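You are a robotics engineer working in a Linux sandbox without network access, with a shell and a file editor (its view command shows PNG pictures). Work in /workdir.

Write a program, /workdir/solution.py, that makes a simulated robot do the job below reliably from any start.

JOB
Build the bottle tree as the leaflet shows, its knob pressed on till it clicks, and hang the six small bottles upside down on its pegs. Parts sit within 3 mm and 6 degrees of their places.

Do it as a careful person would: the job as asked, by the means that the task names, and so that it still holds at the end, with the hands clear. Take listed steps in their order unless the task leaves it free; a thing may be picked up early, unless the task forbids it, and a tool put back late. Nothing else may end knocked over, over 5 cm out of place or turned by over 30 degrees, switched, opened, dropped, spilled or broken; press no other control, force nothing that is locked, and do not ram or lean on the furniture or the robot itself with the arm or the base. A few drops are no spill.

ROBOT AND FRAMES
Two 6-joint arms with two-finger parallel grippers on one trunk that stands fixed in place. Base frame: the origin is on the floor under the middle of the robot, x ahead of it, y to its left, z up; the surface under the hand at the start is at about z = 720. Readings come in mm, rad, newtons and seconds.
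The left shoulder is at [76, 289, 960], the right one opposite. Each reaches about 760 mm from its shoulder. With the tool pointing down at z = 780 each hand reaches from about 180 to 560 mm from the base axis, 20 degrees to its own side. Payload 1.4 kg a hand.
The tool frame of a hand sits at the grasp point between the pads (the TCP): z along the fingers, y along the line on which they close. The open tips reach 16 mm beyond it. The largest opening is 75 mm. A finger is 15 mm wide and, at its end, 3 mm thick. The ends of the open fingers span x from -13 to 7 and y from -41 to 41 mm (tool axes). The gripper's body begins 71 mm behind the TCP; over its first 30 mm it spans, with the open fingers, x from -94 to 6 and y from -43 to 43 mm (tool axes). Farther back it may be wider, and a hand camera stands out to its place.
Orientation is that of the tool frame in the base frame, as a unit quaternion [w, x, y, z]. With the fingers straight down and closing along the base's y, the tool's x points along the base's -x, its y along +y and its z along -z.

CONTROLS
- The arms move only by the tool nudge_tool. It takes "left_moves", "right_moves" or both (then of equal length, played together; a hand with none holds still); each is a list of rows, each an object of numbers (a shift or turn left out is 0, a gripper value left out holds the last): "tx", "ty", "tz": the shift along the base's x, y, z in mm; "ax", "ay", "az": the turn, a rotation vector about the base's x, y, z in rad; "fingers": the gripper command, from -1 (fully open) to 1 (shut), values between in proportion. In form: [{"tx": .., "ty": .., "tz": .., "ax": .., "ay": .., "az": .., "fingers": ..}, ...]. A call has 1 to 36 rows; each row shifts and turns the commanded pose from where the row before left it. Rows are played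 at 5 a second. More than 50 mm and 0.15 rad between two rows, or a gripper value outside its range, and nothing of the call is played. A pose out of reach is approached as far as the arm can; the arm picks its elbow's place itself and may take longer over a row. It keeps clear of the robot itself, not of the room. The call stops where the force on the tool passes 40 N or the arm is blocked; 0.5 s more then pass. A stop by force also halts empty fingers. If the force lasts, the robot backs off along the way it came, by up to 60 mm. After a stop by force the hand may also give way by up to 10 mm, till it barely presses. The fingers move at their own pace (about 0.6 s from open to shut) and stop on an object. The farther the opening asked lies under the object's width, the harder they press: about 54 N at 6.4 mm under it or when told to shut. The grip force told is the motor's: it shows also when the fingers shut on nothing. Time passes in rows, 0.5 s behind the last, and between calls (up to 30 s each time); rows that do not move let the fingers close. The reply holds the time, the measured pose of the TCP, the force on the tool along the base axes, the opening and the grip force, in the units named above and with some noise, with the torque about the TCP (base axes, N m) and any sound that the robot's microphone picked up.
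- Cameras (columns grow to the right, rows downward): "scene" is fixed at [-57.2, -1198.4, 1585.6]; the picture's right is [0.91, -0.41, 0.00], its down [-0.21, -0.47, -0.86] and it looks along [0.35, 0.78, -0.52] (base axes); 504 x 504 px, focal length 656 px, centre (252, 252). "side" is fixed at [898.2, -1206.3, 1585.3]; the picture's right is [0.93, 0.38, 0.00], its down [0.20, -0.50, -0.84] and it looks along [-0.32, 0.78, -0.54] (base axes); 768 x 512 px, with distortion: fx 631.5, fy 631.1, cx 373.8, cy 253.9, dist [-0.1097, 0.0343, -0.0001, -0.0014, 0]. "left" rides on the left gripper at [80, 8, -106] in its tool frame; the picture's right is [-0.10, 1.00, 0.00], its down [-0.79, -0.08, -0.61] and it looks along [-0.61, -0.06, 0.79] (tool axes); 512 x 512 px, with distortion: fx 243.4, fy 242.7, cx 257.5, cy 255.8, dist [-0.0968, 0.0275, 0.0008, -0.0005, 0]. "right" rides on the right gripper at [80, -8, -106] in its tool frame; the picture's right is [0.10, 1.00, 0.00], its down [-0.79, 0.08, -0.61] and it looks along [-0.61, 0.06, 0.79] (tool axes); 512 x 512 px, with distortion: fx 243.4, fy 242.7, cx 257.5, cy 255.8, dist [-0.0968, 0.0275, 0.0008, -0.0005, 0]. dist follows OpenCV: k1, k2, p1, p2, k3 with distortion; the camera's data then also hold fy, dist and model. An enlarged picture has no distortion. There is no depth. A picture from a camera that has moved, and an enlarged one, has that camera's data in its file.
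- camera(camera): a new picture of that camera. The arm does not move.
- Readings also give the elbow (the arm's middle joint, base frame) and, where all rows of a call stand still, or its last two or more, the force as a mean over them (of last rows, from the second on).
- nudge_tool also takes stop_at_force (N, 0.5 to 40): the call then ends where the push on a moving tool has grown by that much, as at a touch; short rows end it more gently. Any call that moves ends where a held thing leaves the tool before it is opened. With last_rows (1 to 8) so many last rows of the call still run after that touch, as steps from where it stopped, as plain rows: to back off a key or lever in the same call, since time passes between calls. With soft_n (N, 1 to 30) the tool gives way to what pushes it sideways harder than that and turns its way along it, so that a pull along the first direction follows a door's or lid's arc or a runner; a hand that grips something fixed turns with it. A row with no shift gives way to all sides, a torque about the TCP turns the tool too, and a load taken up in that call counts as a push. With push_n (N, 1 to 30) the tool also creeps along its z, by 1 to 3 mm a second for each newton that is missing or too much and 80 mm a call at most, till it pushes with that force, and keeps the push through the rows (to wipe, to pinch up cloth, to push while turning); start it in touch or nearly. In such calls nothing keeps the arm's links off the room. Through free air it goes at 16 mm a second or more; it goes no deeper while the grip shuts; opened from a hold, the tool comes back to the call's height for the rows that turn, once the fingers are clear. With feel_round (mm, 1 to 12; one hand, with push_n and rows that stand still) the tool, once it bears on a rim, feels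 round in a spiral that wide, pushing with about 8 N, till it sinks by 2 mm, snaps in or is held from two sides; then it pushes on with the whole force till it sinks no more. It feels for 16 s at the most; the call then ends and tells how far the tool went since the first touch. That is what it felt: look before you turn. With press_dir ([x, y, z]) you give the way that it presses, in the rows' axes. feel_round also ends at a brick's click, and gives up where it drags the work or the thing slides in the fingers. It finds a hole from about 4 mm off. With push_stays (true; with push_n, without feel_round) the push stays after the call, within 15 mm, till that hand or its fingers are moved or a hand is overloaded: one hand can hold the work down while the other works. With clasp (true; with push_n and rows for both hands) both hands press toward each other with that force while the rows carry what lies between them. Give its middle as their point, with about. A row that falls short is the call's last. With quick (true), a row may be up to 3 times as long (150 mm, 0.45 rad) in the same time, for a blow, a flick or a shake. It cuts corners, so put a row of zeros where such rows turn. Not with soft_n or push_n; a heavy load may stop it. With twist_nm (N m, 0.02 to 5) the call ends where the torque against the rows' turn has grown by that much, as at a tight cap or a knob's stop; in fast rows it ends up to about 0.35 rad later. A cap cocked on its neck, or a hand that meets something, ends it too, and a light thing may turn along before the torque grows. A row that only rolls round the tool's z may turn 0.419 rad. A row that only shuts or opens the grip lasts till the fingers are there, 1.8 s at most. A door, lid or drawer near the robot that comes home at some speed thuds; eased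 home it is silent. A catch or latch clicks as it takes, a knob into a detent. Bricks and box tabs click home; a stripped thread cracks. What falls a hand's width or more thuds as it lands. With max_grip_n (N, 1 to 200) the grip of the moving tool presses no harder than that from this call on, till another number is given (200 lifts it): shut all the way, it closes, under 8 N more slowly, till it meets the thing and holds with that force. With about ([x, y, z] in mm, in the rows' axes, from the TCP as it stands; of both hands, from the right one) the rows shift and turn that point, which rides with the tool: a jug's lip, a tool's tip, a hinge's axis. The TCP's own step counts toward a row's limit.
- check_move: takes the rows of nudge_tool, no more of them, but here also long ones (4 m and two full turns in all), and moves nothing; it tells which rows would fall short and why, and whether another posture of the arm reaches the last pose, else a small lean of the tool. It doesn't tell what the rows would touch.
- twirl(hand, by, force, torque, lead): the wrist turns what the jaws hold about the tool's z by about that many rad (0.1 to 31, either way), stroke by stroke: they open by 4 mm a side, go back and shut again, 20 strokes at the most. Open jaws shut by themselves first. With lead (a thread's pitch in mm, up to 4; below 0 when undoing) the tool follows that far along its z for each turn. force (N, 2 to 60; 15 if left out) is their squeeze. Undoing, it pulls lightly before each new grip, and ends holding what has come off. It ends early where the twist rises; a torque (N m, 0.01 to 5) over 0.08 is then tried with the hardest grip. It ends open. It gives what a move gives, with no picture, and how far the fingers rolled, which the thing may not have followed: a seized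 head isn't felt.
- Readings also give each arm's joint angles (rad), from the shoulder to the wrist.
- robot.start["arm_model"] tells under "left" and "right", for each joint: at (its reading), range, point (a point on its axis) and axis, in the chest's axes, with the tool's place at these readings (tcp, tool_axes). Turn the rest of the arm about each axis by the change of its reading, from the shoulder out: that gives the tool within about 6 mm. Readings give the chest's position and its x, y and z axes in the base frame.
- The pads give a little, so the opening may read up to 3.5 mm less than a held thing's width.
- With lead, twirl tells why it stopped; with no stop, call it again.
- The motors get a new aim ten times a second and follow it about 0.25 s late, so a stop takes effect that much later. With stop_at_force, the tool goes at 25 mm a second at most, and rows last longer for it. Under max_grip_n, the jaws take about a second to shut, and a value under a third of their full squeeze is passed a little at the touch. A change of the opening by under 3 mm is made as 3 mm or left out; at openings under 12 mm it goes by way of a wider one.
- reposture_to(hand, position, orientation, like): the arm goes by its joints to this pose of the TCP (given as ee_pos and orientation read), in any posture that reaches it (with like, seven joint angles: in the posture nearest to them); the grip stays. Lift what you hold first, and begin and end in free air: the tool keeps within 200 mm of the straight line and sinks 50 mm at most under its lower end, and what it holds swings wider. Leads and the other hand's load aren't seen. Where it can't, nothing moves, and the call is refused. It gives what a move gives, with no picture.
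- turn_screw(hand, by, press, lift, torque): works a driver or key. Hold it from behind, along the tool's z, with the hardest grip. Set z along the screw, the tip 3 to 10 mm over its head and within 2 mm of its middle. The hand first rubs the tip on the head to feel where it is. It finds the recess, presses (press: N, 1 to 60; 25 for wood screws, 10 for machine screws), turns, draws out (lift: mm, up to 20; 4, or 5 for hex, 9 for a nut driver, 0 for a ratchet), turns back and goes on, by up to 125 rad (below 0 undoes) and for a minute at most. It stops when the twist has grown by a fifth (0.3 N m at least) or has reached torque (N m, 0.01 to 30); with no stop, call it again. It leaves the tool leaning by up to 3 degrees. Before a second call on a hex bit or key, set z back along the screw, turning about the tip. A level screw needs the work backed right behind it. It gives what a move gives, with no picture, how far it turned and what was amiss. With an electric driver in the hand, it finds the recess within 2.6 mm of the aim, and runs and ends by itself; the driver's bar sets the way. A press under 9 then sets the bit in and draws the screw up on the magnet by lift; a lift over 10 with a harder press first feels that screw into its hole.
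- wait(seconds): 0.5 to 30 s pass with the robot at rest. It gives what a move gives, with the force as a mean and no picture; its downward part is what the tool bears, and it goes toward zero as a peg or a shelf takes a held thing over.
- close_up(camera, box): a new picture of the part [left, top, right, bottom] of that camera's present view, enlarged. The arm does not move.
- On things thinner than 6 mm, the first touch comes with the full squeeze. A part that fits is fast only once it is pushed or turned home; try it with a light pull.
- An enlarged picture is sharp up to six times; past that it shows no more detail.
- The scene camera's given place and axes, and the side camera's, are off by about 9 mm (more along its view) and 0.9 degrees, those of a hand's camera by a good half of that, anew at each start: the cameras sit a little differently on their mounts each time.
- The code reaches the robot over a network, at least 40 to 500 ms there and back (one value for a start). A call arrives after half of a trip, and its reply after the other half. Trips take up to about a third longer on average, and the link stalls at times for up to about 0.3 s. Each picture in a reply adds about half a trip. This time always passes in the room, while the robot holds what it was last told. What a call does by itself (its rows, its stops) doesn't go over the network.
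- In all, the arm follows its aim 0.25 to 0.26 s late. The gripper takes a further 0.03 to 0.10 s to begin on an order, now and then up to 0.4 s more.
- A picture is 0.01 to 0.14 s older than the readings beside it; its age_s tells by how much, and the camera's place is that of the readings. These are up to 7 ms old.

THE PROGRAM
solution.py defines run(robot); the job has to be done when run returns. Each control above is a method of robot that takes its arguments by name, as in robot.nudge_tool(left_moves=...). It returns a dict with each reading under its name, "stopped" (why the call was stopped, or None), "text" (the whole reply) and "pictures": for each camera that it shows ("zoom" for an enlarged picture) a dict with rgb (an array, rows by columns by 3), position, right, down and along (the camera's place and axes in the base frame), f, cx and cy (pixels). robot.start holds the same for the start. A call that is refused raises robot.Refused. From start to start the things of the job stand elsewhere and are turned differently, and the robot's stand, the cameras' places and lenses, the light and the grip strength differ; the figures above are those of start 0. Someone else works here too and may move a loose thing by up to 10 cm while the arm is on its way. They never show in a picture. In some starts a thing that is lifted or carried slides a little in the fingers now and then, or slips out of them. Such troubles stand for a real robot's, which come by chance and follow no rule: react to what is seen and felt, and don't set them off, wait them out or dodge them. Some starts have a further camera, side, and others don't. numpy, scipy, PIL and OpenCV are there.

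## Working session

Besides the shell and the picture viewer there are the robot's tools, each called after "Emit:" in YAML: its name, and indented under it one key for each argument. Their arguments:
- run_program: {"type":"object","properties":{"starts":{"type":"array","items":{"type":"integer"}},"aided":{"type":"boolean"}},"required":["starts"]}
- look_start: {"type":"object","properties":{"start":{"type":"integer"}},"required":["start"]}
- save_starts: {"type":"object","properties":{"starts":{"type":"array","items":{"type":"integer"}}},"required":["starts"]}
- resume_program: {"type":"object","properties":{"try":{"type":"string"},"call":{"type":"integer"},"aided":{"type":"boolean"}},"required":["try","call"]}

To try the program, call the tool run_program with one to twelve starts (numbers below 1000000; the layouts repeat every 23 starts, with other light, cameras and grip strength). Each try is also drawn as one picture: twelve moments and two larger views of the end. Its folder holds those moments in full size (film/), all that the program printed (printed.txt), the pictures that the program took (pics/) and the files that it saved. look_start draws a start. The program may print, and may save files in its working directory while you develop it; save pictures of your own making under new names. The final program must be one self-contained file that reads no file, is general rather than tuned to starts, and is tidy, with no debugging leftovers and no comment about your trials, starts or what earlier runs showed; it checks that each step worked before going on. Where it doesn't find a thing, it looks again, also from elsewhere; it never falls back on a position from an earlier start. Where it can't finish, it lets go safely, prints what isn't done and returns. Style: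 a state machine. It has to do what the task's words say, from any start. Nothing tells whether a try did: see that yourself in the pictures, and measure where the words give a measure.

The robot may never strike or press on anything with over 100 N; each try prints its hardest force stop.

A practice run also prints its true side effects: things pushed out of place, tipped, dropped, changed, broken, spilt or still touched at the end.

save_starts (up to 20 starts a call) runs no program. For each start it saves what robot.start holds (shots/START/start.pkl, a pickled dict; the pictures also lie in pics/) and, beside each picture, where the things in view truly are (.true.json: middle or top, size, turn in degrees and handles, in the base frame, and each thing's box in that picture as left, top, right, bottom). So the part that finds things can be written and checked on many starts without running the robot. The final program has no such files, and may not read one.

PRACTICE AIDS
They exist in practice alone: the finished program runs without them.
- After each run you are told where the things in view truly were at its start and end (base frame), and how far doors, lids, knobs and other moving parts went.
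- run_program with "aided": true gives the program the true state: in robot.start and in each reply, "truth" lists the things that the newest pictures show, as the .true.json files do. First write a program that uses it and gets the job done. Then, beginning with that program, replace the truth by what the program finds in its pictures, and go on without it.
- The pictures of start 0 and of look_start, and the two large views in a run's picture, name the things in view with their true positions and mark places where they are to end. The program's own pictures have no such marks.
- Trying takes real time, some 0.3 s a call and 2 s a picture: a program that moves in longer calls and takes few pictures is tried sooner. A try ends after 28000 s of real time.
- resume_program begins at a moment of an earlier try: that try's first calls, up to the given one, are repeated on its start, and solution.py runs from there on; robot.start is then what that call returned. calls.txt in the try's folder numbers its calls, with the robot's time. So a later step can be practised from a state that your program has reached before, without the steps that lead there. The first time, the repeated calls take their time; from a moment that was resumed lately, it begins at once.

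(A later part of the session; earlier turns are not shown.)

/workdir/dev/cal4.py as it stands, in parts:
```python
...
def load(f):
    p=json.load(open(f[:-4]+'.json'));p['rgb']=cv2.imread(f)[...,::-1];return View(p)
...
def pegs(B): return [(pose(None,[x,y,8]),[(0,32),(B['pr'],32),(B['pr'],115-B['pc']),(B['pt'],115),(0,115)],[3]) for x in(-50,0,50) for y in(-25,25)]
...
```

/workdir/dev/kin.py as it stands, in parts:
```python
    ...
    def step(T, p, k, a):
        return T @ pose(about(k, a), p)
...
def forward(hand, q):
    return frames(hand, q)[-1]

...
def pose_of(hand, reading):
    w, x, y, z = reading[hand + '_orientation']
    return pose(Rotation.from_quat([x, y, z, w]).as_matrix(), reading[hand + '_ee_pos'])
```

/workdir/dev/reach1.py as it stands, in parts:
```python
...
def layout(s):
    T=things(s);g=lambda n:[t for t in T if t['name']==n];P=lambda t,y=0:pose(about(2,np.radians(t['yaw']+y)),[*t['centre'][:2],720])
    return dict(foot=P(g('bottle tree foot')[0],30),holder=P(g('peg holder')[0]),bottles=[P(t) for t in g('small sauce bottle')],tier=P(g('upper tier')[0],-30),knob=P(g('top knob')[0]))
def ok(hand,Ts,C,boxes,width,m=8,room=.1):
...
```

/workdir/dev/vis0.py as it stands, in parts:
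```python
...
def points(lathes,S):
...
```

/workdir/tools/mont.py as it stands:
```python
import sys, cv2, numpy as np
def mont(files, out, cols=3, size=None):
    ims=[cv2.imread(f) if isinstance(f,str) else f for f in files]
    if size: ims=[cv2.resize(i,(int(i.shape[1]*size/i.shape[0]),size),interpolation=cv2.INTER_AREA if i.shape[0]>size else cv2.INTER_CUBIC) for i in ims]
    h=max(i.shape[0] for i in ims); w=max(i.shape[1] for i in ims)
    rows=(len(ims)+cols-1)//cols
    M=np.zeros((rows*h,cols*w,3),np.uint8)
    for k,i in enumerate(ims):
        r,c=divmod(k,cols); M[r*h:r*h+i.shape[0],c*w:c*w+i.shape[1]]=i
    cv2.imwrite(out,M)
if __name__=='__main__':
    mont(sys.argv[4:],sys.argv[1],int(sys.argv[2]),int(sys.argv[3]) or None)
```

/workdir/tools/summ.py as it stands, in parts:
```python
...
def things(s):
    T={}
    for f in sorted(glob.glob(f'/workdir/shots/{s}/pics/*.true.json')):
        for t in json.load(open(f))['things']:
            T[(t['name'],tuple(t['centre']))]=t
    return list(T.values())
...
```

View /workdir/tmp/m1.png

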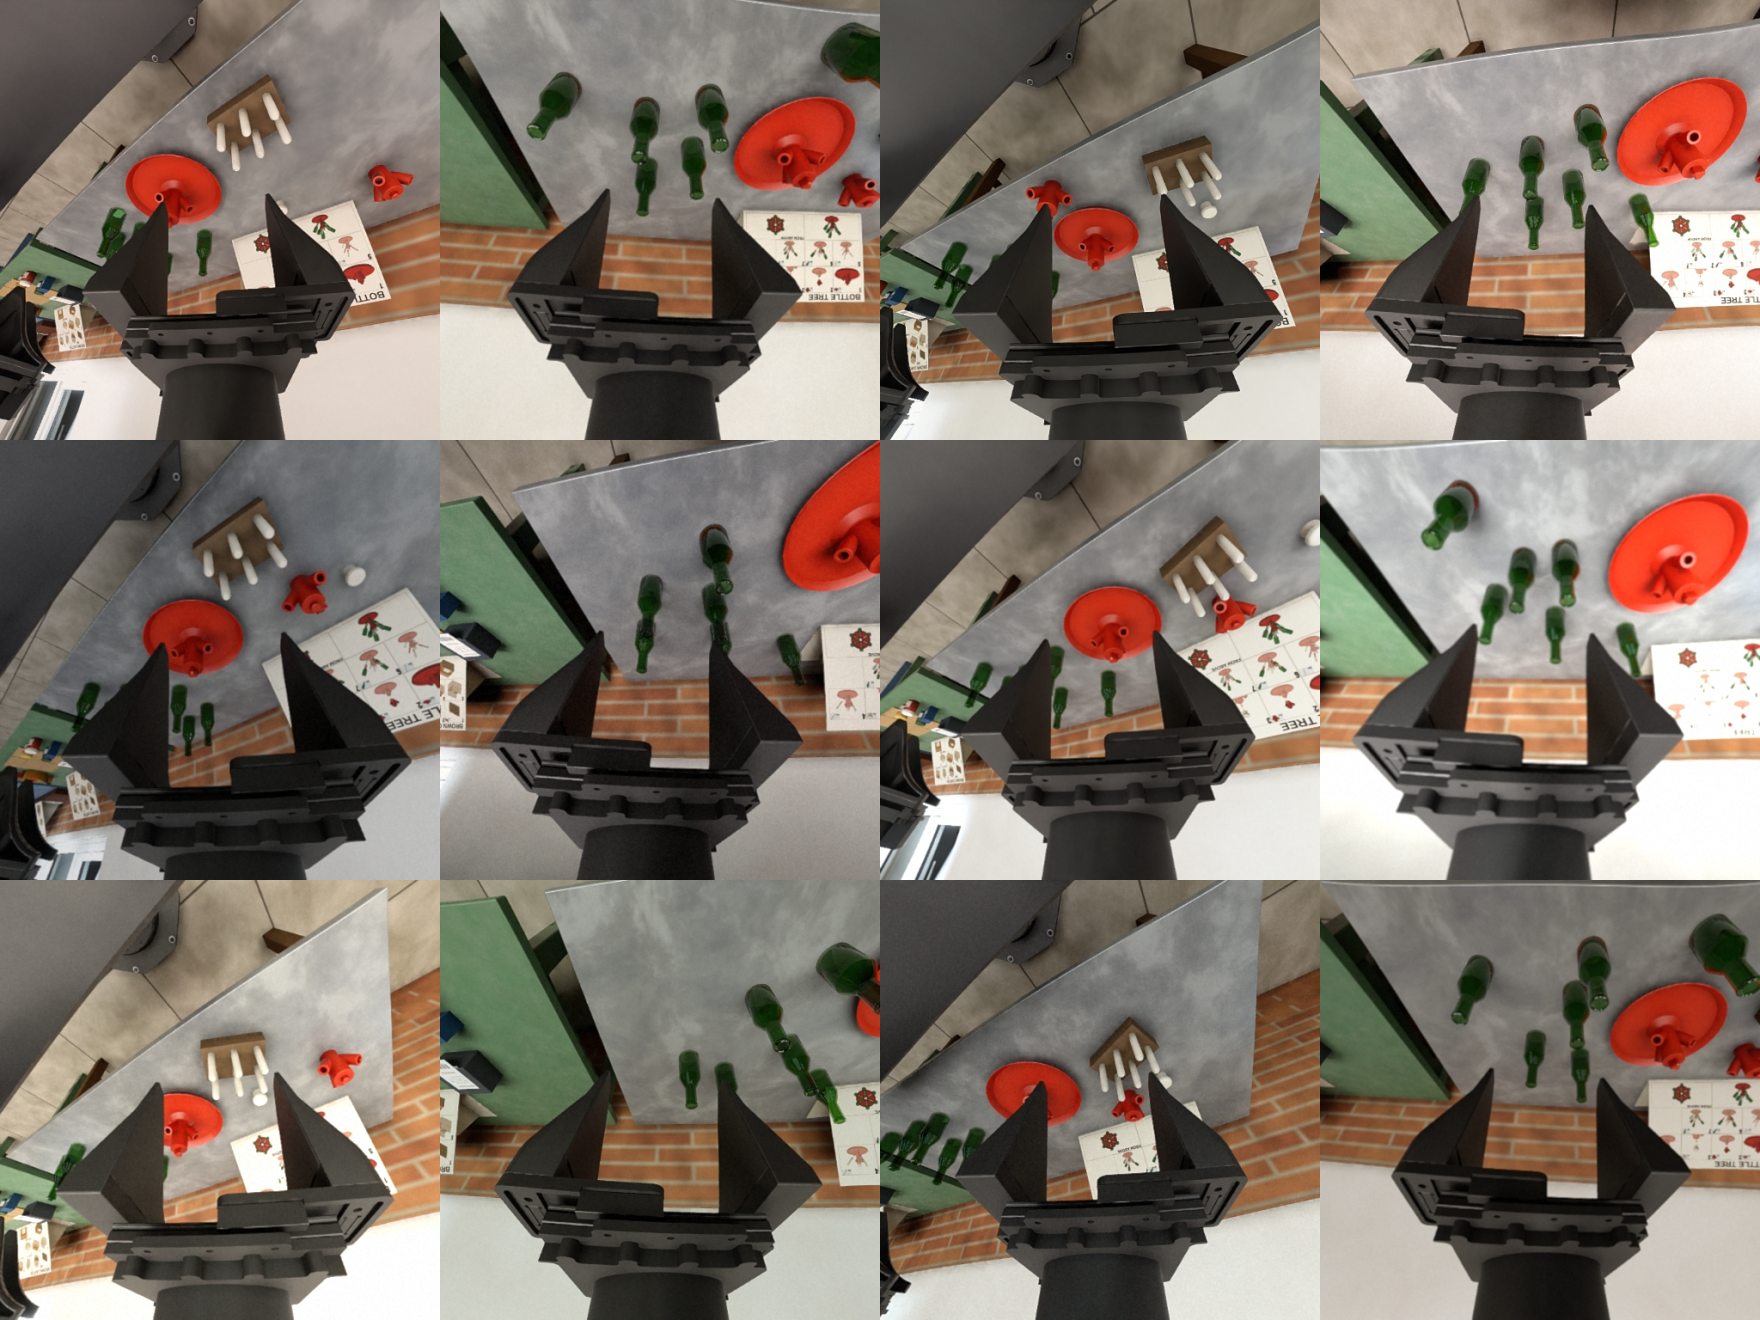

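```bash
cd /workdir && cat > src/1_geometry.py <<'E'
"""Builds the bottle tree as its leaflet shows and hangs the six bottles on its pegs.

The arms and cameras are not where they are read to be, so one Kalman filter holds their errors
together with the poses of all things, and every picture is matched against models of the parts.
A state machine works through the leaflet on top of that. Lengths are in mm, angles in rad.
"""
import cv2
import numpy as np
from scipy.sparse.csgraph import dijkstra
from scipy.spatial.transform import Rotation

# ------------------------------------------------------------------------------------- geometry

TABLE = 720.0
UP = np.array([0.0, 0.0, 1.0])
DEG = np.pi / 180


def norm(v):
    return np.linalg.norm(v, axis=-1)


def unit(v):
    v = np.asarray(v, float)
    return v / np.maximum(norm(v), 1e-12)[..., None]


def wrap(angle, period=2 * np.pi):
    return (angle + period / 2) % period - period / 2


def ramp(value, low, high):
    return np.clip((value - low) / (high - low), 0, 1)


def pose(axes=np.eye(3), place=(0, 0, 0)):
    """4 x 4 poses; like most of this section it takes whole arrays of them."""
    axes, place = np.asarray(axes, float), np.asarray(place, float)
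    T = np.zeros(np.broadcast_shapes(axes.shape[:-2], place.shape[:-1]) + (4, 4))
    T[..., :3, :3], T[..., :3, 3], T[..., 3, 3] = axes, place, 1
    return T


def shift(x=0.0, y=0.0, z=0.0):
    return pose(place=np.stack(np.broadcast_arrays(x, y, z), -1))


def spin(axis, angle):
    """Turn about axis 0, 1 or 2."""
    angle = np.asarray(angle, float)
    T = np.zeros(angle.shape + (4, 4))
    i, j = (axis + 1) % 3, (axis + 2) % 3
    T[..., axis, axis] = T[..., 3, 3] = 1
    T[..., i, i] = T[..., j, j] = np.cos(angle)
    T[..., j, i], T[..., i, j] = np.sin(angle), -np.sin(angle)
    return T


def inverse(T):
    axes = np.swapaxes(T[..., :3, :3], -1, -2)
    return pose(axes, -(axes @ T[..., :3, 3:])[..., 0])


def carry(T, points):
    """Points of the frame T, given in the frame around it."""
    place = T[..., None, :3, 3] if T.ndim > 2 else T[:3, 3]
    return np.asarray(points, float) @ np.swapaxes(T[..., :3, :3], -1, -2) + place


def pose_of_step(step):
    """A step is a shift and a rotation vector."""
    return pose(Rotation.from_rotvec(step[..., 3:]).as_matrix(), step[..., :3])


def step_of_pose(T):
    return np.concatenate([T[..., :3, 3], Rotation.from_matrix(T[..., :3, :3]).as_rotvec()], -1)


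def adjoint(T):
    """Takes a small step in the frame T to the same motion in the frame around it."""
    axes = T[:3, :3]
    return np.block([[axes, np.cross(T[:3, 3], axes.T).T], [np.zeros((3, 3)), axes]])


def angle_between(a, b):
    return np.arccos(np.clip((unit(a) * unit(b)).sum(-1), -1, 1))


def yaw_of(T):
    return np.arctan2(T[..., 1, 0], T[..., 0, 0])


def spread(*sigmas):
    """Covariance of independent errors."""
    return np.diag(np.square(np.hstack(sigmas).astype(float)))


FLIP = spin(0, np.pi)

# ----------------------------------------------------------------------------------- kinematics

SIDE = {'left': 1.0, 'right': -1.0}
OTHER = {'left': 'right', 'right': 'left'}
SHOULDER = {hand: np.array([60.0, 300.0 * side, 960.0]) for hand, side in SIDE.items()}
SHOULDER_LINK, UPPER_ARM, WRIST_LINK = 20.0, 264.0, 74.0
FOREARM = np.array([245.0, 0.0, 60.0])
WRIST_TO_TCP = np.array([44.0, 0.0, 166.3])
TOOL = spin(1, np.pi / 2) @ shift(*WRIST_TO_TCP)
JOINT_AXES = (2, 1, 1, 1, 2, 0)
JOINT_LOW = np.array([-2.58, -1.535, -1.535, -1.535, -1.535, -2.059])
JOINT_HIGH = np.array([2.58, 2.059, 1.483, 1.535, 1.535, 2.059])
LINK_MASSES = ((0.0, (0, 0, 0)), (1.2, (0, 0, 132)), (1.0, (130, 0, 55)), (0.45, (60, 0, 50)),
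               (0.35, (20, 0, 0)), (0.75, (81, 0, -9)))


def link_frames(hand, q):
    """The frames behind each of the six joints."""
    q = np.asarray(q, float)
    places = (SHOULDER[hand], (SHOULDER_LINK, 0, 0), (0, 0, UPPER_ARM), FOREARM,
              (WRIST_LINK, 0, 0), (0, 0, 0))
    frames = [np.eye(4)]
    for joint, (axis, place) in enumerate(zip(JOINT_AXES, places)):
        link = spin(axis, q[..., joint])
        link[..., :3, 3] = place
        frames.append(frames[-1] @ link)
    return frames[1:]


def tool_pose(hand, q):
    return link_frames(hand, q)[-1] @ TOOL


def joints_for(hand, T):
    """Joint angles for tool poses, and the room they leave (below zero: out of reach)."""
    wrist = T[..., :3, 3] - T[..., :3, :3] @ WRIST_TO_TCP - SHOULDER[hand]
    base = np.arctan2(wrist[..., 1], wrist[..., 0])
    M = spin(2, -base)[..., :3, :3] @ T[..., :3, :3] @ TOOL[:3, :3].T
    pitch = np.arctan2(-M[..., 2, 0], M[..., 0, 0])
    out = norm(wrist[..., :2]) - SHOULDER_LINK - WRIST_LINK * np.cos(pitch)
    high = wrist[..., 2] + WRIST_LINK * np.sin(pitch)
    fore = norm(FOREARM)
    stretch = (out ** 2 + high ** 2 - UPPER_ARM ** 2 - fore ** 2) / (2 * UPPER_ARM * fore)
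    bend = np.arccos(np.clip(stretch, -1, 1))
    lift = np.arctan2(out, high) - np.arctan2(fore * np.sin(bend), UPPER_ARM + fore * np.cos(bend))
    elbow = bend - np.arctan2(FOREARM[0], FOREARM[2])
    q = np.stack([base, lift, elbow, pitch - lift - elbow, np.arcsin(np.clip(M[..., 1, 0], -1, 1)),
                  np.arctan2(-M[..., 1, 2], M[..., 1, 1])], -1)
    return q, np.minimum(np.minimum(q - JOINT_LOW, JOINT_HIGH - q).min(-1), bend - 0.25)


def joint_steps(hand, q):
    """Columns: the motion that each joint gives the tool, as a small step in the base frame."""
    frames = link_frames(hand, q)
    axes = np.array([frame[:3, axis] for frame, axis in zip(frames, JOINT_AXES)])
    return np.vstack([np.cross([frame[:3, 3] for frame in frames], axes).T, axes.T])


def gravity_torques(hand, q, load):
    """N m at the joints, with a load in kg between the fingers."""
    frames, steps = link_frames(hand, q), joint_steps(hand, q)
    weights = [(link, mass, carry(frames[link], middle))
               for link, (mass, middle) in enumerate(LINK_MASSES)]
    weights.append((5, load, (frames[5] @ TOOL)[:3, 3]))
    return sum(-0.00981 * mass * (np.r_[UP, np.cross(place, UP)] @ steps) * (np.arange(6) <= link)
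               for link, mass, place in weights)


def read_pose(hand, reply):
    w, x, y, z = reply[hand + '_orientation']
    return pose(Rotation.from_quat([x, y, z, w]).as_matrix(), reply[hand + '_ee_pos'])

E
cat > tmp/a.py <<'E'
import sys,pickle,cv2,numpy as np
sys.path[:0]=['tools','dev']
from mont import mont
import kin
exec(open('src/1_geometry.py').read())
q=np.array([.3,.2,-.3,.9,.4,-.7])
print(abs(tool_pose('left',q)-kin.forward('left',q)).max(),joints_for('left',tool_pose('left',q)),gravity_torques('left',q,0))
L=pickle.load(open('runs/009_start53/log.pkl','rb'))
im=np.ascontiguousarray(L[4][1]['rgb'][...,::-1])[190:430,30:480]
im=(255*(im/255.)**.6).astype(np.uint8)
cv2.imwrite('tmp/m1.png',cv2.resize(im,None,fx=4,fy=4,interpolation=cv2.INTER_CUBIC))
r=L[4][2];print(r['right_orientation'],r['right_ee_pos'],r['right_joint angles'],r['right_gripper_width'])
E
python tmp/a.py
```

```text
2.7755575615628914e-17 (array([ 0.3,  0.2, -0.3,  0.9,  0.4, -0.7]), np.float64(0.6349999999999995)) [ 0.          7.7524219   6.13167829  1.30095934 -0.15747908  0.01557243]
[0.171, 0.063, 0.983, -0.015] [350.8, -342.6, 1066.8] [-0.141, -0.014, 0.0, 1.487, 1.325, 1.574, -0.014] 74.9
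```

View /workdir/tmp/m1.png

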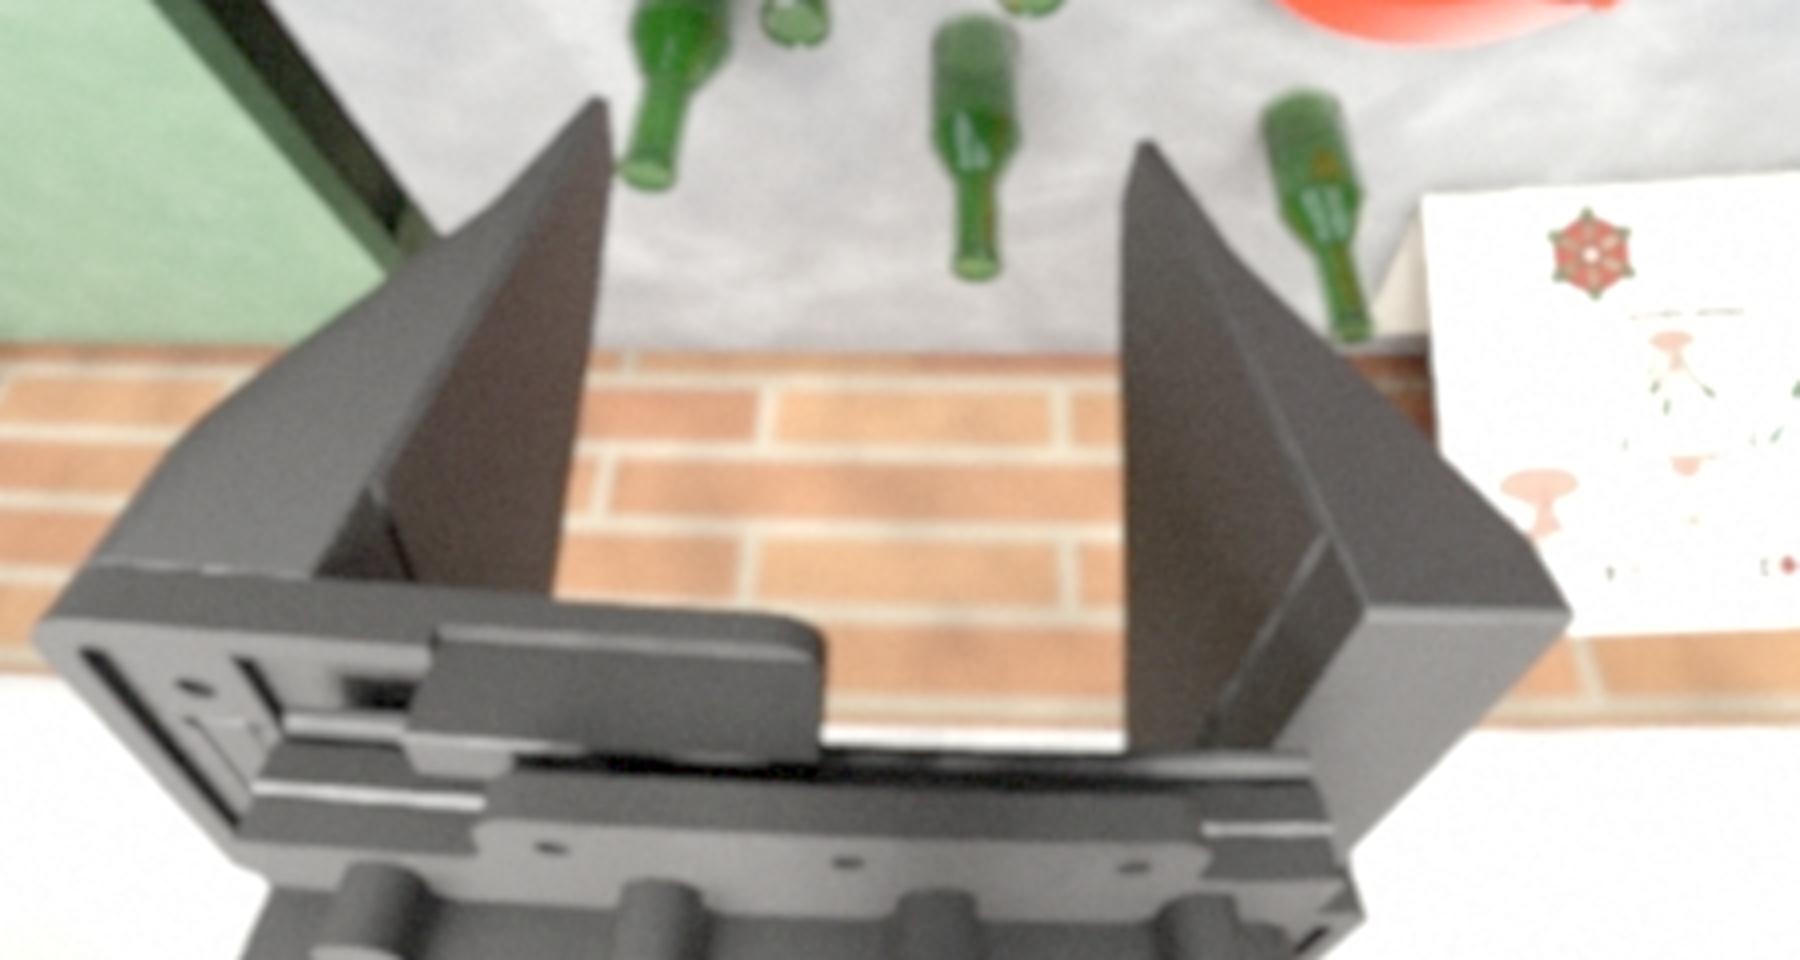

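```bash
cd /workdir && cat dev/cal3.py dev/cal4.py; python -c "
import pickle
print({k:round(float(v),2) for k,v in pickle.load(open('tmp/cal3.pkl','rb'))[0].items()})"; ls tmp
```

```text
from cal2 import *
D,TG,TG2=pickle.load(open('/workdir/tmp/cal2.pkl','rb'))
D.update(rr=8,tl=30,ch=.8,ci=1,dep=30,cc=1.2,rc=24.3,ro=13.5,ri=7.8,sc=1.5)
def sockets(D,mr,mz):
    t=np.radians(D['tilt']);L=[]
    for k in range(3):
        F=pose(about(2,k*2*np.pi/3))@pose(about(1,t),[mr,0,mz])
        L.append((F,[(0,-58),(D['rr'],-58),(D['ro'],-D['tl']),(D['ro'],-D['ch']),(D['ro']-D['ch'],0),(D['ri']+D['ci'],0),(D['ri'],-D['ci']),(D['ri'],-D['dep']),(0,-D['dep'])],[3,6,7]))
    return L
def foot(D):
    return [(pose(),[(0,0),(D['rb'],0),(D['rt'],D['ht']),(D['rt']-D['wall'],D['ht']),(D['rb']-D['wall'],D['fl']),(D['sk'],D['fl']),(D['rc'],D['skh']),(D['rc'],D['hc']-D['cc']),(D['rc']-D['cc'],D['hc']),(0,D['hc'])],[4,5,7])]+sockets(D,D['mr'],D['mz'])
def tier(D):
    return [(pose(),[(0,0),(D['trc']-1,0),(D['trc'],1),(D['trc'],D['thc']-D['cc']),(D['trc']-D['cc'],D['thc']),(D['sr'],D['thc']),(D['sr'],D['sh']-D['sc']),(D['sr']-D['sc'],D['sh']),(0,D['sh'])],[3,5,6])]+sockets(D,D['tmr'],D['tmz'])
if __name__=='__main__':
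    G=[[[zoom[i],full[i]],T] for i,T in zip([0,1,2,3,4,5,12,13],TG)]
    G2=[[[zoom[i]],T] for i,T in zip([6,7,8,9],TG2)]
    D=joint(tier,D,['trc','thc','tmr','tmz','sr','sh','rr','tl','tilt','ro','ri'],G2,[8,5,3,2,2])
    D=joint(foot,D,['rb','ht','fl','sk','rc','hc','tilt','mr','mz','ro','ri','dep'],G,[6,4,3,2,2])
    mont([draw(g[0][0],visible(foot(D),g[1],g[0][0],2)[1]) for g in (G[4],G[6])]+[draw(g[0][0],visible(tier(D),g[1],g[0][0],2)[1]) for g in G2[:2]],'/workdir/tmp/m2.png',2,800)
    pickle.dump((D,[g[1] for g in G],[g[1] for g in G2]),open('/workdir/tmp/cal3.pkl','wb'))
    for gs,Tw,ids in((G,TF@pose(about(2,np.radians(30))),[0,1,2,3,4,5,12,13]),(G2,TT@pose(about(2,np.radians(-30))),[6,7,8,9])):
      for g,i in zip(gs,ids):
        C=Tw@inv(g[1]);v=g[0][0];h=pics[2*i][1];M=pose_of(h,pics[2*i][3]);E=inv(M)@C@inv(v.T)@M
        print(i,h,joints_of(h,pics[2*i][3]),'tool err',np.degrees(turn_of(E[:3,:3])),E[:3,3],'world',np.degrees(turn_of(C[:3,:3]@v.T[:3,:3].T)),C[:3,3]-v.T[:3,3])
from cal3 import *
import json
def load(f):
    p=json.load(open(f[:-4]+'.json'));p['rgb']=cv2.imread(f)[...,::-1];return View(p)
B=dict(r=26.5,h1=88,h2=115,rn=12.5,h3=153,rl=14,h4=156,rt=12.5,ri=9.5,kr=13,kh=20,kh2=24,kh3=32,kt=16,kw=12.5,pc=2,pr=7.5,pt=5.5)
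def bottle(B): return [(pose(),[(0,0),(B['r']-2,0),(B['r'],2),(B['r'],B['h1']),(B['rn'],B['h2']),(B['rn'],B['h3']),(B['rl'],B['h4']),(B['rl'],158.5),(B['rt'],160),(B['ri'],160),(B['ri'],130),(0,130)],[9])]
def knob(B): return [(pose(),[(0,0),(B['kr'],0),(B['kw'],B['kh']),(20,B['kh2']),(20,B['kh3']),(B['kt']+2.5,34.8),(B['kt'],36),(0,36)],[])]
def pegs(B): return [(pose(None,[x,y,8]),[(0,32),(B['pr'],32),(B['pr'],115-B['pc']),(B['pt'],115),(0,115)],[3]) for x in(-50,0,50) for y in(-25,25)]
if __name__=='__main__':
    R='/workdir/runs/003_start0/pics/';ims=[]
    for m,keys,L in((bottle,['h1','h2','rn','h3','rl','h4'],[(load(R+'008_zoom.png'),[618,-531,720],0),(zoom[15],[466,-332,720],0),(zoom[14],[466,-332,720],0)]),
        (knob,['kr','kw','kh2','kh3','kt'],[(load(R+'004_zoom.png'),[648,152,720],0),(load(R+'006_zoom.png'),[648,152,720],0),(zoom[8],[532,381,720],0)]),
        (pegs,['pr','pc','pt'],[(load(R+'007_zoom.png'),[353,199,720],-89),(load(R+'011_zoom.png'),[353,199,720],-89),(zoom[11],[326,213,720],-95)])):
        G=[[[v],coarse(v,m(B),pose(None,p),[y],W=90,k=2)[2]] for v,p,y in L]
        B=joint(m,B,[],G,[10,6]);B=joint(m,B,keys,G,[6,4,3,2])
        for g in G:
            v=g[0][0];u=visible(m(B),g[1],v,2)[1];im=draw(v,u,k=4);c=u.mean(0)*4;r=int(np.ptp(u,axis=0).max()*2.3)
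            ims.append(cv2.resize(cv2.getRectSubPix(im,(2*r,2*r),tuple(c)),(600,600),interpolation=cv2.INTER_AREA))
    mont(ims,'/workdir/tmp/m1.png',3)
    # spigot top corners, back-projected from the top view
    D,TG,_=pickle.load(open('/workdir/tmp/cal3.pkl','rb'));v=zoom[5];T=TG[5]
    g=np.stack(np.meshgrid(np.linspace(-20,20,800),np.linspace(20,-20,800)),-1);out=[]
    for z in(130.7,127.7):
        u=v.pix(carry(T,np.concatenate([g,np.full((800,800,1),z)],-1))).astype(np.float32)
        im=cv2.remap(v.rgb[...,::-1],u[...,0],u[...,1],cv2.INTER_CUBIC).clip(0,255).astype(np.uint8)
        for k in range(0,800,100): im[k]=255;im[:,k]=255
        out.append(im)
    mont(out,'/workdir/tmp/m2.png',2,600)
{'rb': 119.57, 'rt': 130.0, 'ht': 22.24, 'wall': 3.0, 'fl': 4.95, 'sk': 40.38, 'skh': 16.0, 'rc': 24.17, 'hc': 110.62, 'tilt': 37.64, 'mr': 48.84, 'mz': 73.84, 'ro': 13.44, 'ri': 7.54, 'trc': 24.13, 'thc': 84.96, 'tmr': 48.66, 'tmz': 66.17, 'sr': 8.97, 'sh': 97.16, 'rr': 9.95, 'tl': 31.9, 'ch': 0.8, 'ci': 1.0, 'dep': 28.15, 'cc': 1.2, 'sc': 1.5}
a.py
cal2.pkl
cal3.pkl
cal5.pkl
m1.png
m2.png
```

```bash
cd /workdir && sed -i 's/^from scipy.spatial.transform import Rotation/from scipy.spatial import ConvexHull\nfrom scipy.spatial.transform import Rotation/' src/1_geometry.py && cat > src/2_shapes.py <<'E'
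# --------------------------------------------------------------------------------------- shapes

SAMPLE = 0.5


def sampled(length):
    """Fractions along a line, and for each the widest spacing in mm at which it is used."""
    count = max(int(length / SAMPLE), 1)
    index = np.arange(count) + 4096 - count // 2
    return (np.arange(count) + 0.5) / count, SAMPLE * np.minimum(index & -index, 64)


def stacked(rows):
    """Joins rows of arrays, in which single values are repeated, into one array for each column."""
    return [np.concatenate([np.broadcast_to(part, (len(row[0]),) + np.shape(part)[-rank:][:rank])
                            for part, row in zip(column, rows)])
            for column, rank in zip(zip(*rows), [np.ndim(part) - 1 for part in rows[0]])]


def pass_by(origin, points, centres):
    """How closely the rays from the origin to the points pass the centres."""
    rays, centres = points - origin, np.atleast_2d(centres) - origin
    along, lengths = rays @ centres.T, (rays ** 2).sum(1)[:, None]
    part = np.clip(along / lengths, 0, 1)
    return np.sqrt(np.abs((centres ** 2).sum(1) - 2 * part * along + part ** 2 * lengths))


class Shape:
    """A part in its own frame: its outline for the cameras and its solids for the planner.

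    lathes: (frame, profile of radius and height, indices of the corners that show as creases).
    hulls: corners of convex pieces. wires: (start, end, normals of the two faces, shows as crease).
    solids: cylinders and rings (frame, outer radius, inner radius, bottom, top).
    period: the turn about z after which it looks the same; 0 if it is round.
    """

    def __init__(self, name, colour, lathes=(), hulls=(), wires=(), solids=(), period=0.0):
        self.name, self.colour, self.period = name, colour, period
        self.edges, self.flanks, self.cones = [], [], []
        for lathe in lathes:
            self.add_lathe(*lathe)
        for start, end, first, second, crease in wires:
            start, line = np.asarray(start, float), np.subtract(end, start)
            part, spacing = sampled(norm(line))
            self.add_edge(start + np.outer(part, line), unit(line), unit(first), unit(second),
                          True, crease, spacing)
        self.edges = np.vstack(self.edges or [np.zeros((0, 15))])
        self.flanks = np.vstack(self.flanks or [np.zeros((0, 11))])
        self.cones = np.reshape(self.cones, (-1, 9))
        self.hulls = [ConvexHull(corners).equations for corners in hulls]
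        self.solids = np.reshape([[*carry(frame, UP * (low + high) / 2), *frame[:3, 2],
                                   (outer - inner) / 2, (outer + inner) / 2, (high - low) / 2]
                                  for frame, outer, inner, low, high in solids], (-1, 9))
        corners = np.vstack([self.edges[:, :3], *hulls])
        self.middle = (corners.min(0) + corners.max(0)) / 2
        self.radius = norm(corners - self.middle).max()

    def add_edge(self, points, tangents, first, second, convex, crease, spacing):
        edge = np.zeros((len(points), 15))
        edge[:, :3], edge[:, 3:6], edge[:, 6:9], edge[:, 9:12] = points, tangents, first, second
        edge[:, 12], edge[:, 13], edge[:, 14] = convex, crease, spacing
        self.edges.append(edge)

    def add_lathe(self, frame, profile, creases):
        profile, axis = np.array(profile, float), frame[:3, 2]
        lines = np.diff(profile, axis=0)
        normals = unit(lines[:, ::-1] * [1, -1])
        for k, ((radius, height), line, normal) in enumerate(zip(profile, lines, normals)):
            rise = line[1] or 0.01
            self.cones.append([*carry(frame, UP * height), *axis * np.sign(rise), radius,
                               line[0] / abs(rise), abs(rise)])
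            if normal[0] > 0.05:
                part, spacing = sampled(norm(line))
                flank = np.zeros((len(part), 11))
                flank[:, :3] = carry(frame, np.outer(height + part * line[1], UP))
                flank[:, 3:6], flank[:, 6], flank[:, 7:9] = axis, radius + part * line[0], normal
                flank[:, 9] = spacing
                self.flanks += [flank + side * np.eye(11)[10] for side in (-1, 1)]
            if k and radius:
                part, spacing = sampled(2 * np.pi * radius)
                out = (frame @ spin(2, 2 * np.pi * part))[:, :3, 0]
                before = normals[k - 1]
                self.add_edge(carry(frame, UP * height) + radius * out, np.cross(axis, out),
                              before[0] * out + before[1] * axis, normal[0] * out + normal[1] * axis,
                              before[0] * normal[1] > before[1] * normal[0], k in creases, spacing)

    def outline(self, eye, spacing):
        """Points, tangents and normals of the lines that face the eye, and which are silhouettes.

        spacing is the angle between points, seen from the eye.
        """
        edges = self.edges[self.edges[:, 14] >= spacing * norm(self.edges[:, :3] - eye)]
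        first, second = [(edges[:, k:k + 3] * (eye - edges[:, :3])).sum(1) > 0 for k in (6, 9)]
        rim = (first != second) & (edges[:, 12] > 0)
        shown = rim | (first & second & (edges[:, 13] > 0))
        edges, rim = edges[shown], rim[shown]

        flanks = self.flanks[self.flanks[:, 9] >= spacing * norm(self.flanks[:, :3] - eye)]
        centre, axis, radius, outward, upward, _, side = np.split(flanks, (3, 6, 7, 8, 9, 10), 1)
        above = ((eye - centre) * axis).sum(1, keepdims=True)
        towards = eye - centre - above * axis
        cosine = (radius - upward / outward * above) / (norm(towards)[:, None] + 1e-9)
        out = cosine * unit(towards) + side * np.sqrt(np.abs(1 - cosine ** 2)) * np.cross(axis, unit(towards))
        exists = np.abs(cosine[:, 0]) < 1
        return (np.vstack([edges[:, :3], (centre + radius * out)[exists]]),
                np.vstack([edges[:, 3:6], (outward * axis - upward * out)[exists]]),
                np.vstack([unit(edges[:, 6:9] + edges[:, 9:12]), (outward * out + upward * axis)[exists]]),
                np.r_[rim, np.ones(exists.sum(), bool)])

    def hides(self, eye, points):
        """Which of the points lie behind this shape, seen from the eye."""
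        hidden = pass_by(eye, points, self.middle)[:, 0] < self.radius
        if not hidden.any():
            return hidden
        rays = points[hidden] - eye
        start, axis = eye - self.cones[:, :3], self.cones[:, 3:6]
        radius, slope, length = self.cones[:, 6:].T
        height, climb = (start * axis).sum(1), rays @ axis.T
        radius = radius + slope * height
        a = (rays ** 2).sum(1)[:, None] - (1 + slope ** 2) * climb ** 2 + 1e-9
        b = rays @ start.T - climb * (height + slope * radius)
        square = b * b - a * ((start ** 2).sum(1) - height ** 2 - radius ** 2)
        hit = np.zeros(len(rays), bool)
        for side in (-1, 1):
            part = (side * np.sqrt(np.abs(square)) - b) / a
            level = height + part * climb
            hit |= ((square > 0) & (part > 0) & (part < 1) & (level > 0) & (level < length)).any(1)
        for planes in self.hulls:
            rate = rays @ planes[:, :3].T + 1e-12
            part = -(planes[:, :3] @ eye + planes[:, 3]) / rate
            hit |= np.where(rate < 0, part, 0).max(1) < np.where(rate > 0, part, 1).min(1).clip(max=1)
        hidden[hidden] = hit
        return hidden


class Balls:
    """Rows of centre and radius that stand for the arms, which only ever hide things."""

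    def __init__(self, balls):
        self.balls = balls

    def hides(self, eye, points):
        return (pass_by(eye, points, self.balls[:, :3]) < self.balls[:, 3]).any(1)


def prism(corners, bottom, top):
    """Hull and wires of an upright prism whose corners run anticlockwise."""
    corners = np.c_[corners, np.zeros(len(corners))]
    ends = np.roll(corners, -1, 0)
    normals = np.cross(ends - corners, UP)
    wires = []
    for start, end, before, normal in zip(corners, ends, np.roll(normals, 1, 0), normals):
        wires += [(start + UP * bottom, start + UP * top, before, normal, False),
                  (start + UP * top, end + UP * top, normal, UP, True),
                  (start + UP * bottom, end + UP * bottom, normal, -UP, False)]
    return {'hulls': [np.vstack([corners + UP * bottom, corners + UP * top])], 'wires': wires}


def sockets_at(height):
    return [spin(2, k * 120 * DEG) @ shift(48.5, 0, height) @ spin(1, 38 * DEG) for k in range(3)]


HERE = np.eye(4)
COLUMN, COLUMN_TOP, TIER_TOP = 24.0, 110.0, 85.0
PEG_RADIUS, PEG_LENGTH, SOCKET_DEPTH = 7.5, 115.0, 28.0
BOTTLE_LENGTH = 160.0
FOOT_SOCKETS, TIER_SOCKETS = sockets_at(73.3), sockets_at(66.0)
SOCKET = [(0, -58), (10, -58), (13.3, -31), (13.3, -0.8), (12.5, 0), (8.6, 0), (7.6, -1),
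          (7.6, -SOCKET_DEPTH), (0, -SOCKET_DEPTH)], (3, 6)
SPIGOT = [carry(spin(2, k * 120 * DEG), (7.6, side * 8.6, 0))[:2] for k in range(3) for side in (-1, 1)]
HOLES = [shift(x, y, 8) for x in (-50, 0, 50) for y in (-25, 25)]

FOOT = Shape(
    'foot', 'red', period=120 * DEG, **prism(SPIGOT, COLUMN_TOP, 128),
    lathes=[(HERE, [(0, 0), (119, 0), (129.3, 22), (126.3, 22), (116, 5), (40, 5), (COLUMN, 16),
                    (COLUMN, COLUMN_TOP - 1.2), (COLUMN - 1.2, COLUMN_TOP), (0, COLUMN_TOP)], (7,))]
    + [(socket, *SOCKET) for socket in FOOT_SOCKETS],
    solids=[(HERE, 120, -120, 0, 5), (HERE, 130, 117, 0, 22), (HERE, 36, -36, 0, 12),
            (HERE, COLUMN, -COLUMN, 0, COLUMN_TOP), (HERE, 12, -12, COLUMN_TOP, 130)]
    + [(socket, 13.5, -13.5, -45, 0) for socket in FOOT_SOCKETS])
TIER = Shape(
    'upper tier', 'red', period=120 * DEG,
    lathes=[(HERE, [(0, 0), (COLUMN - 1, 0), (COLUMN, 1), (COLUMN, TIER_TOP - 1.2), (COLUMN - 1.2, TIER_TOP),
                    (9, TIER_TOP), (9, 95.5), (7.5, 97), (0, 97)], (3, 6))]
    + [(socket, *SOCKET) for socket in TIER_SOCKETS],
    solids=[(HERE, COLUMN, -COLUMN, 0, TIER_TOP), (HERE, 9, -9, TIER_TOP, 97)]
    + [(socket, 13.5, -13.5, -45, 0) for socket in TIER_SOCKETS])
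KNOB = Shape(
    'knob', 'white',
    lathes=[(HERE, [(0, 0), (15, 0), (13, 20), (20, 24), (20, 31.4), (17.9, 34.8), (15.4, 36), (0, 36)], ())],
    solids=[(HERE, 15, -15, 0, 22), (HERE, 20, -20, 22, 36)])
PEG = Shape(
    'peg', 'white',
    lathes=[(HERE, [(0, 0), (6.5, 0), (PEG_RADIUS, 1.5), (PEG_RADIUS, PEG_LENGTH - 4), (5, PEG_LENGTH),
                    (0, PEG_LENGTH)], ())],
    solids=[(HERE, PEG_RADIUS, -PEG_RADIUS, 0, PEG_LENGTH)])
BOTTLE = Shape(
    'bottle', 'green',
    lathes=[(HERE, [(0, 0), (24.5, 0), (26.5, 2), (26.5, 80), (12.8, 108), (12.8, 153), (13.7, 155),
                    (13.7, 158.5), (12.5, BOTTLE_LENGTH), (0, BOTTLE_LENGTH)], ())],
    solids=[(HERE, 26.5, -26.5, 0, 84), (HERE, 22, -22, 84, 96), (HERE, 17, -17, 96, 106),
            (HERE, 13.5, -13.5, 106, BOTTLE_LENGTH)])
HOLDER = Shape(
    'peg holder', 'brown', period=180 * DEG, **prism([(70, -45), (70, 45), (-70, 45), (-70, -45)], 0, 40),
    solids=[(shift(x, 0, 0), 45, -45, 0, 40) for x in (-25, 25)]
    + [(shift(x, y, 0), 18, -18, 0, 40) for x in (-56, 0, 56) for y in (-31, 31)])

FINGER_BACK = [(6, 2.5, 16), (7, 7, -15), (7, 12, -28), (7, 17, -42), (7, 21, -57)]
FINGER_HEEL = [(4, 0, 16), (-5, 0, 10), (-20, 0, -10), (-42, 0, -30), (-65, 0, -45)]


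def finger_shape(side):
    """One finger, with the origin on its pad."""
    back, heel = np.multiply(FINGER_BACK, (1, side, 1)), np.multiply(FINGER_HEEL, (1, side, 1))
    wires = [(a, b, (1, 0, 0), (-0.3, side, 0.3), False) for a, b in zip(back, back[1:])]
    wires += [(a, b, (0, -side, 0), (-1, 0, 1), False) for a, b in zip(heel, heel[1:])]
    base = [(x, side * y, -66) for x in (7, -90) for y in (0, 21)]
    return Shape('finger', 'black', wires=wires, hulls=[np.vstack([back, back * (1, 0, 1), heel, base])])


FINGERS = {side: finger_shape(side) for side in (-1, 1)}
PALM = Shape('palm', 'black', hulls=[[(x, y, z) for x in (8, -94) for y in (-45, 45) for z in (-59, -200)]])
FINGER_BALLS = np.array([
    (1, 1.5, 12, 4.5), (3, 2, 3, 4), (-5, 2, 3, 4), (3, 3, -7, 4.5), (-5, 3, -7, 4.5), (-13, 3, -7, 4.5),
    (1, 5, -18, 6), (-11, 5, -18, 6), (-23, 5, -18, 6), (0, 8, -30, 7), (-17, 8, -30, 7), (-34, 8, -30, 7),
    (-2, 12, -43, 9), (-20, 12, -43, 9), (-38, 12, -43, 9), (-54, 12, -43, 8), (-4, 18, -57, 12),
    (-24, 18, -57, 12), (-44, 18, -57, 12), (-64, 18, -57, 12), (-84, 18, -59, 12)])
PALM_BALLS = np.array([(x, y, -78, 15) for x in (-6, -31, -57, -82) for y in (-31, 0, 31)]
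                      + [(-44, 0, z, 31) for z in (-108, -135, -162, -182)] + [(-80, 0, -100, 14)]
                      + [(x, 0, -120, 9) for x in (-5, 15, 35, 55)] + [(72, 0, -119, 13), (88, 0, -117, 23)])
LINK_BALLS = {1: np.array([(0, 0, 130, 38), (0, 0, 200, 38), (0, 0, 264, 45)]),
              2: np.array([(0, 0, 50, 45), (50, 0, 60, 35), (100, 0, 60, 33), (150, 0, 60, 33),
                           (195, 0, 60, 35), (245, 0, 60, 43)]),
              3: np.array([(35, 0, 55, 28), (74, 0, 50, 33), (74, 0, 72, 33)])}


def carry_balls(T, balls):
    centres = carry(T, balls[:, :3])
    return np.concatenate([centres, np.broadcast_to(balls[:, 3:], centres.shape[:-1] + (1,))], -1)


def hand_balls(opening):
    """The hand in its tool frame, fingers first."""
    return np.vstack([(FINGER_BALLS + (0, opening / 2, 0, 0)) * (1, side, 1, 1) for side in (-1, 1)]
                     + [PALM_BALLS])


def arm_balls(hand, q, tool_balls):
    frames = link_frames(hand, q)
    return np.concatenate([carry_balls(frames[link], balls) for link, balls in LINK_BALLS.items()]
                          + [carry_balls(frames[5] @ TOOL, tool_balls)], -2)


def carry_solids(T, solids):
    return np.hstack([carry(T, solids[:, :3]), solids[:, 3:6] @ T[:3, :3].T, solids[:, 6:]])


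def distances(points, solids):
    """Signed distance of each point from the nearest of the solids."""
    centres, axes = solids[:, :3], solids[:, 3:6]
    along = points @ axes.T - (centres * axes).sum(1)
    square = (points ** 2).sum(-1)[..., None] - 2 * points @ centres.T + (centres ** 2).sum(1)
    across = np.abs(np.sqrt(np.abs(square - along ** 2)) - solids[:, 7]) - solids[:, 6]
    along = np.abs(along) - solids[:, 8]
    return (np.maximum(along, across).clip(max=0) + np.hypot(along.clip(0), across.clip(0))).min(-1)

E
python - <<'E'
import re
s=open('/workdir/src/2_shapes.py').read()
a=s.index('def stacked'); b=s.index('def pass_by')
open('/workdir/src/2_shapes.py','w').write(s[:a]+s[b:])
E
cat > tools/build.py <<'E'
import glob,sys
def source(debug=False,upto='9'):
    files=[f for f in sorted(glob.glob('/workdir/src/[0-9]_*.py')) if f.split('/')[-1][0]<=upto]
    s=''.join(open(f).read().rstrip('\n')+'\n\n\n' for f in files)
    if debug: s+=open('/workdir/src/debug.py').read()
    return s.rstrip('\n')+'\n'
if __name__=='__main__':
    s=source('debug' in sys.argv[1:])
    for extra in sys.argv[1:]:
        if extra.endswith('.py'): s+='\n\n'+open(extra).read()
    compile(s,'solution.py','exec');open('/workdir/solution.py','w').write(s);print(s.count('\n'),'lines')
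E
cat > dev/load.py <<'E'
# exec all src files in the importing script's namespace, keeping file names for tracebacks
import glob,sys,pickle,time,json
sys.path[:0]=['/workdir/tools']
from mont import mont
for _f in sorted(glob.glob('/workdir/src/[0-9]_*.py')): exec(compile(open(_f).read(),_f,'exec'))
np.set_printoptions(precision=2,suppress=True,linewidth=170)
E
cd dev && python -c "
from load import *
for s in (FOOT,TIER,KNOB,PEG,BOTTLE,HOLDER,FINGERS[1],PALM): print(s.name,s.edges.shape,s.flanks.shape,s.cones.shape,s.middle,s.radius,len(s.outline(np.array([200,50,300.]),4/243)[0]))"
```

```text
foot (10769, 15) (1244, 11) (33, 9) [ 0.  0. 64.] 135.95032180910795 263
upper tier (4239, 15) (1086, 11) (32, 9) [10.91  0.   48.5 ] 65.50730995930216 161
knob (1270, 15) (164, 11) (7, 9) [-0.  0. 18.] 24.549501812742523 30
peg (331, 15) (462, 11) (5, 9) [ 0.   0.  57.5] 57.86622503671723 32
bottle (1794, 15) (654, 11) (9, 9) [-0.  0. 80.] 83.667669333266 59
peg holder (2160, 15) (0, 11) (0, 9) [ 0.  0. 20.] 85.58621384311844 94
finger (333, 15) (0, 11) (0, 9) [-41.5  10.5 -25. ] 64.37002407953565 10
palm (0, 15) (0, 11) (0, 9) [ -43.     0.  -129.5] 97.96045120353418 0
```

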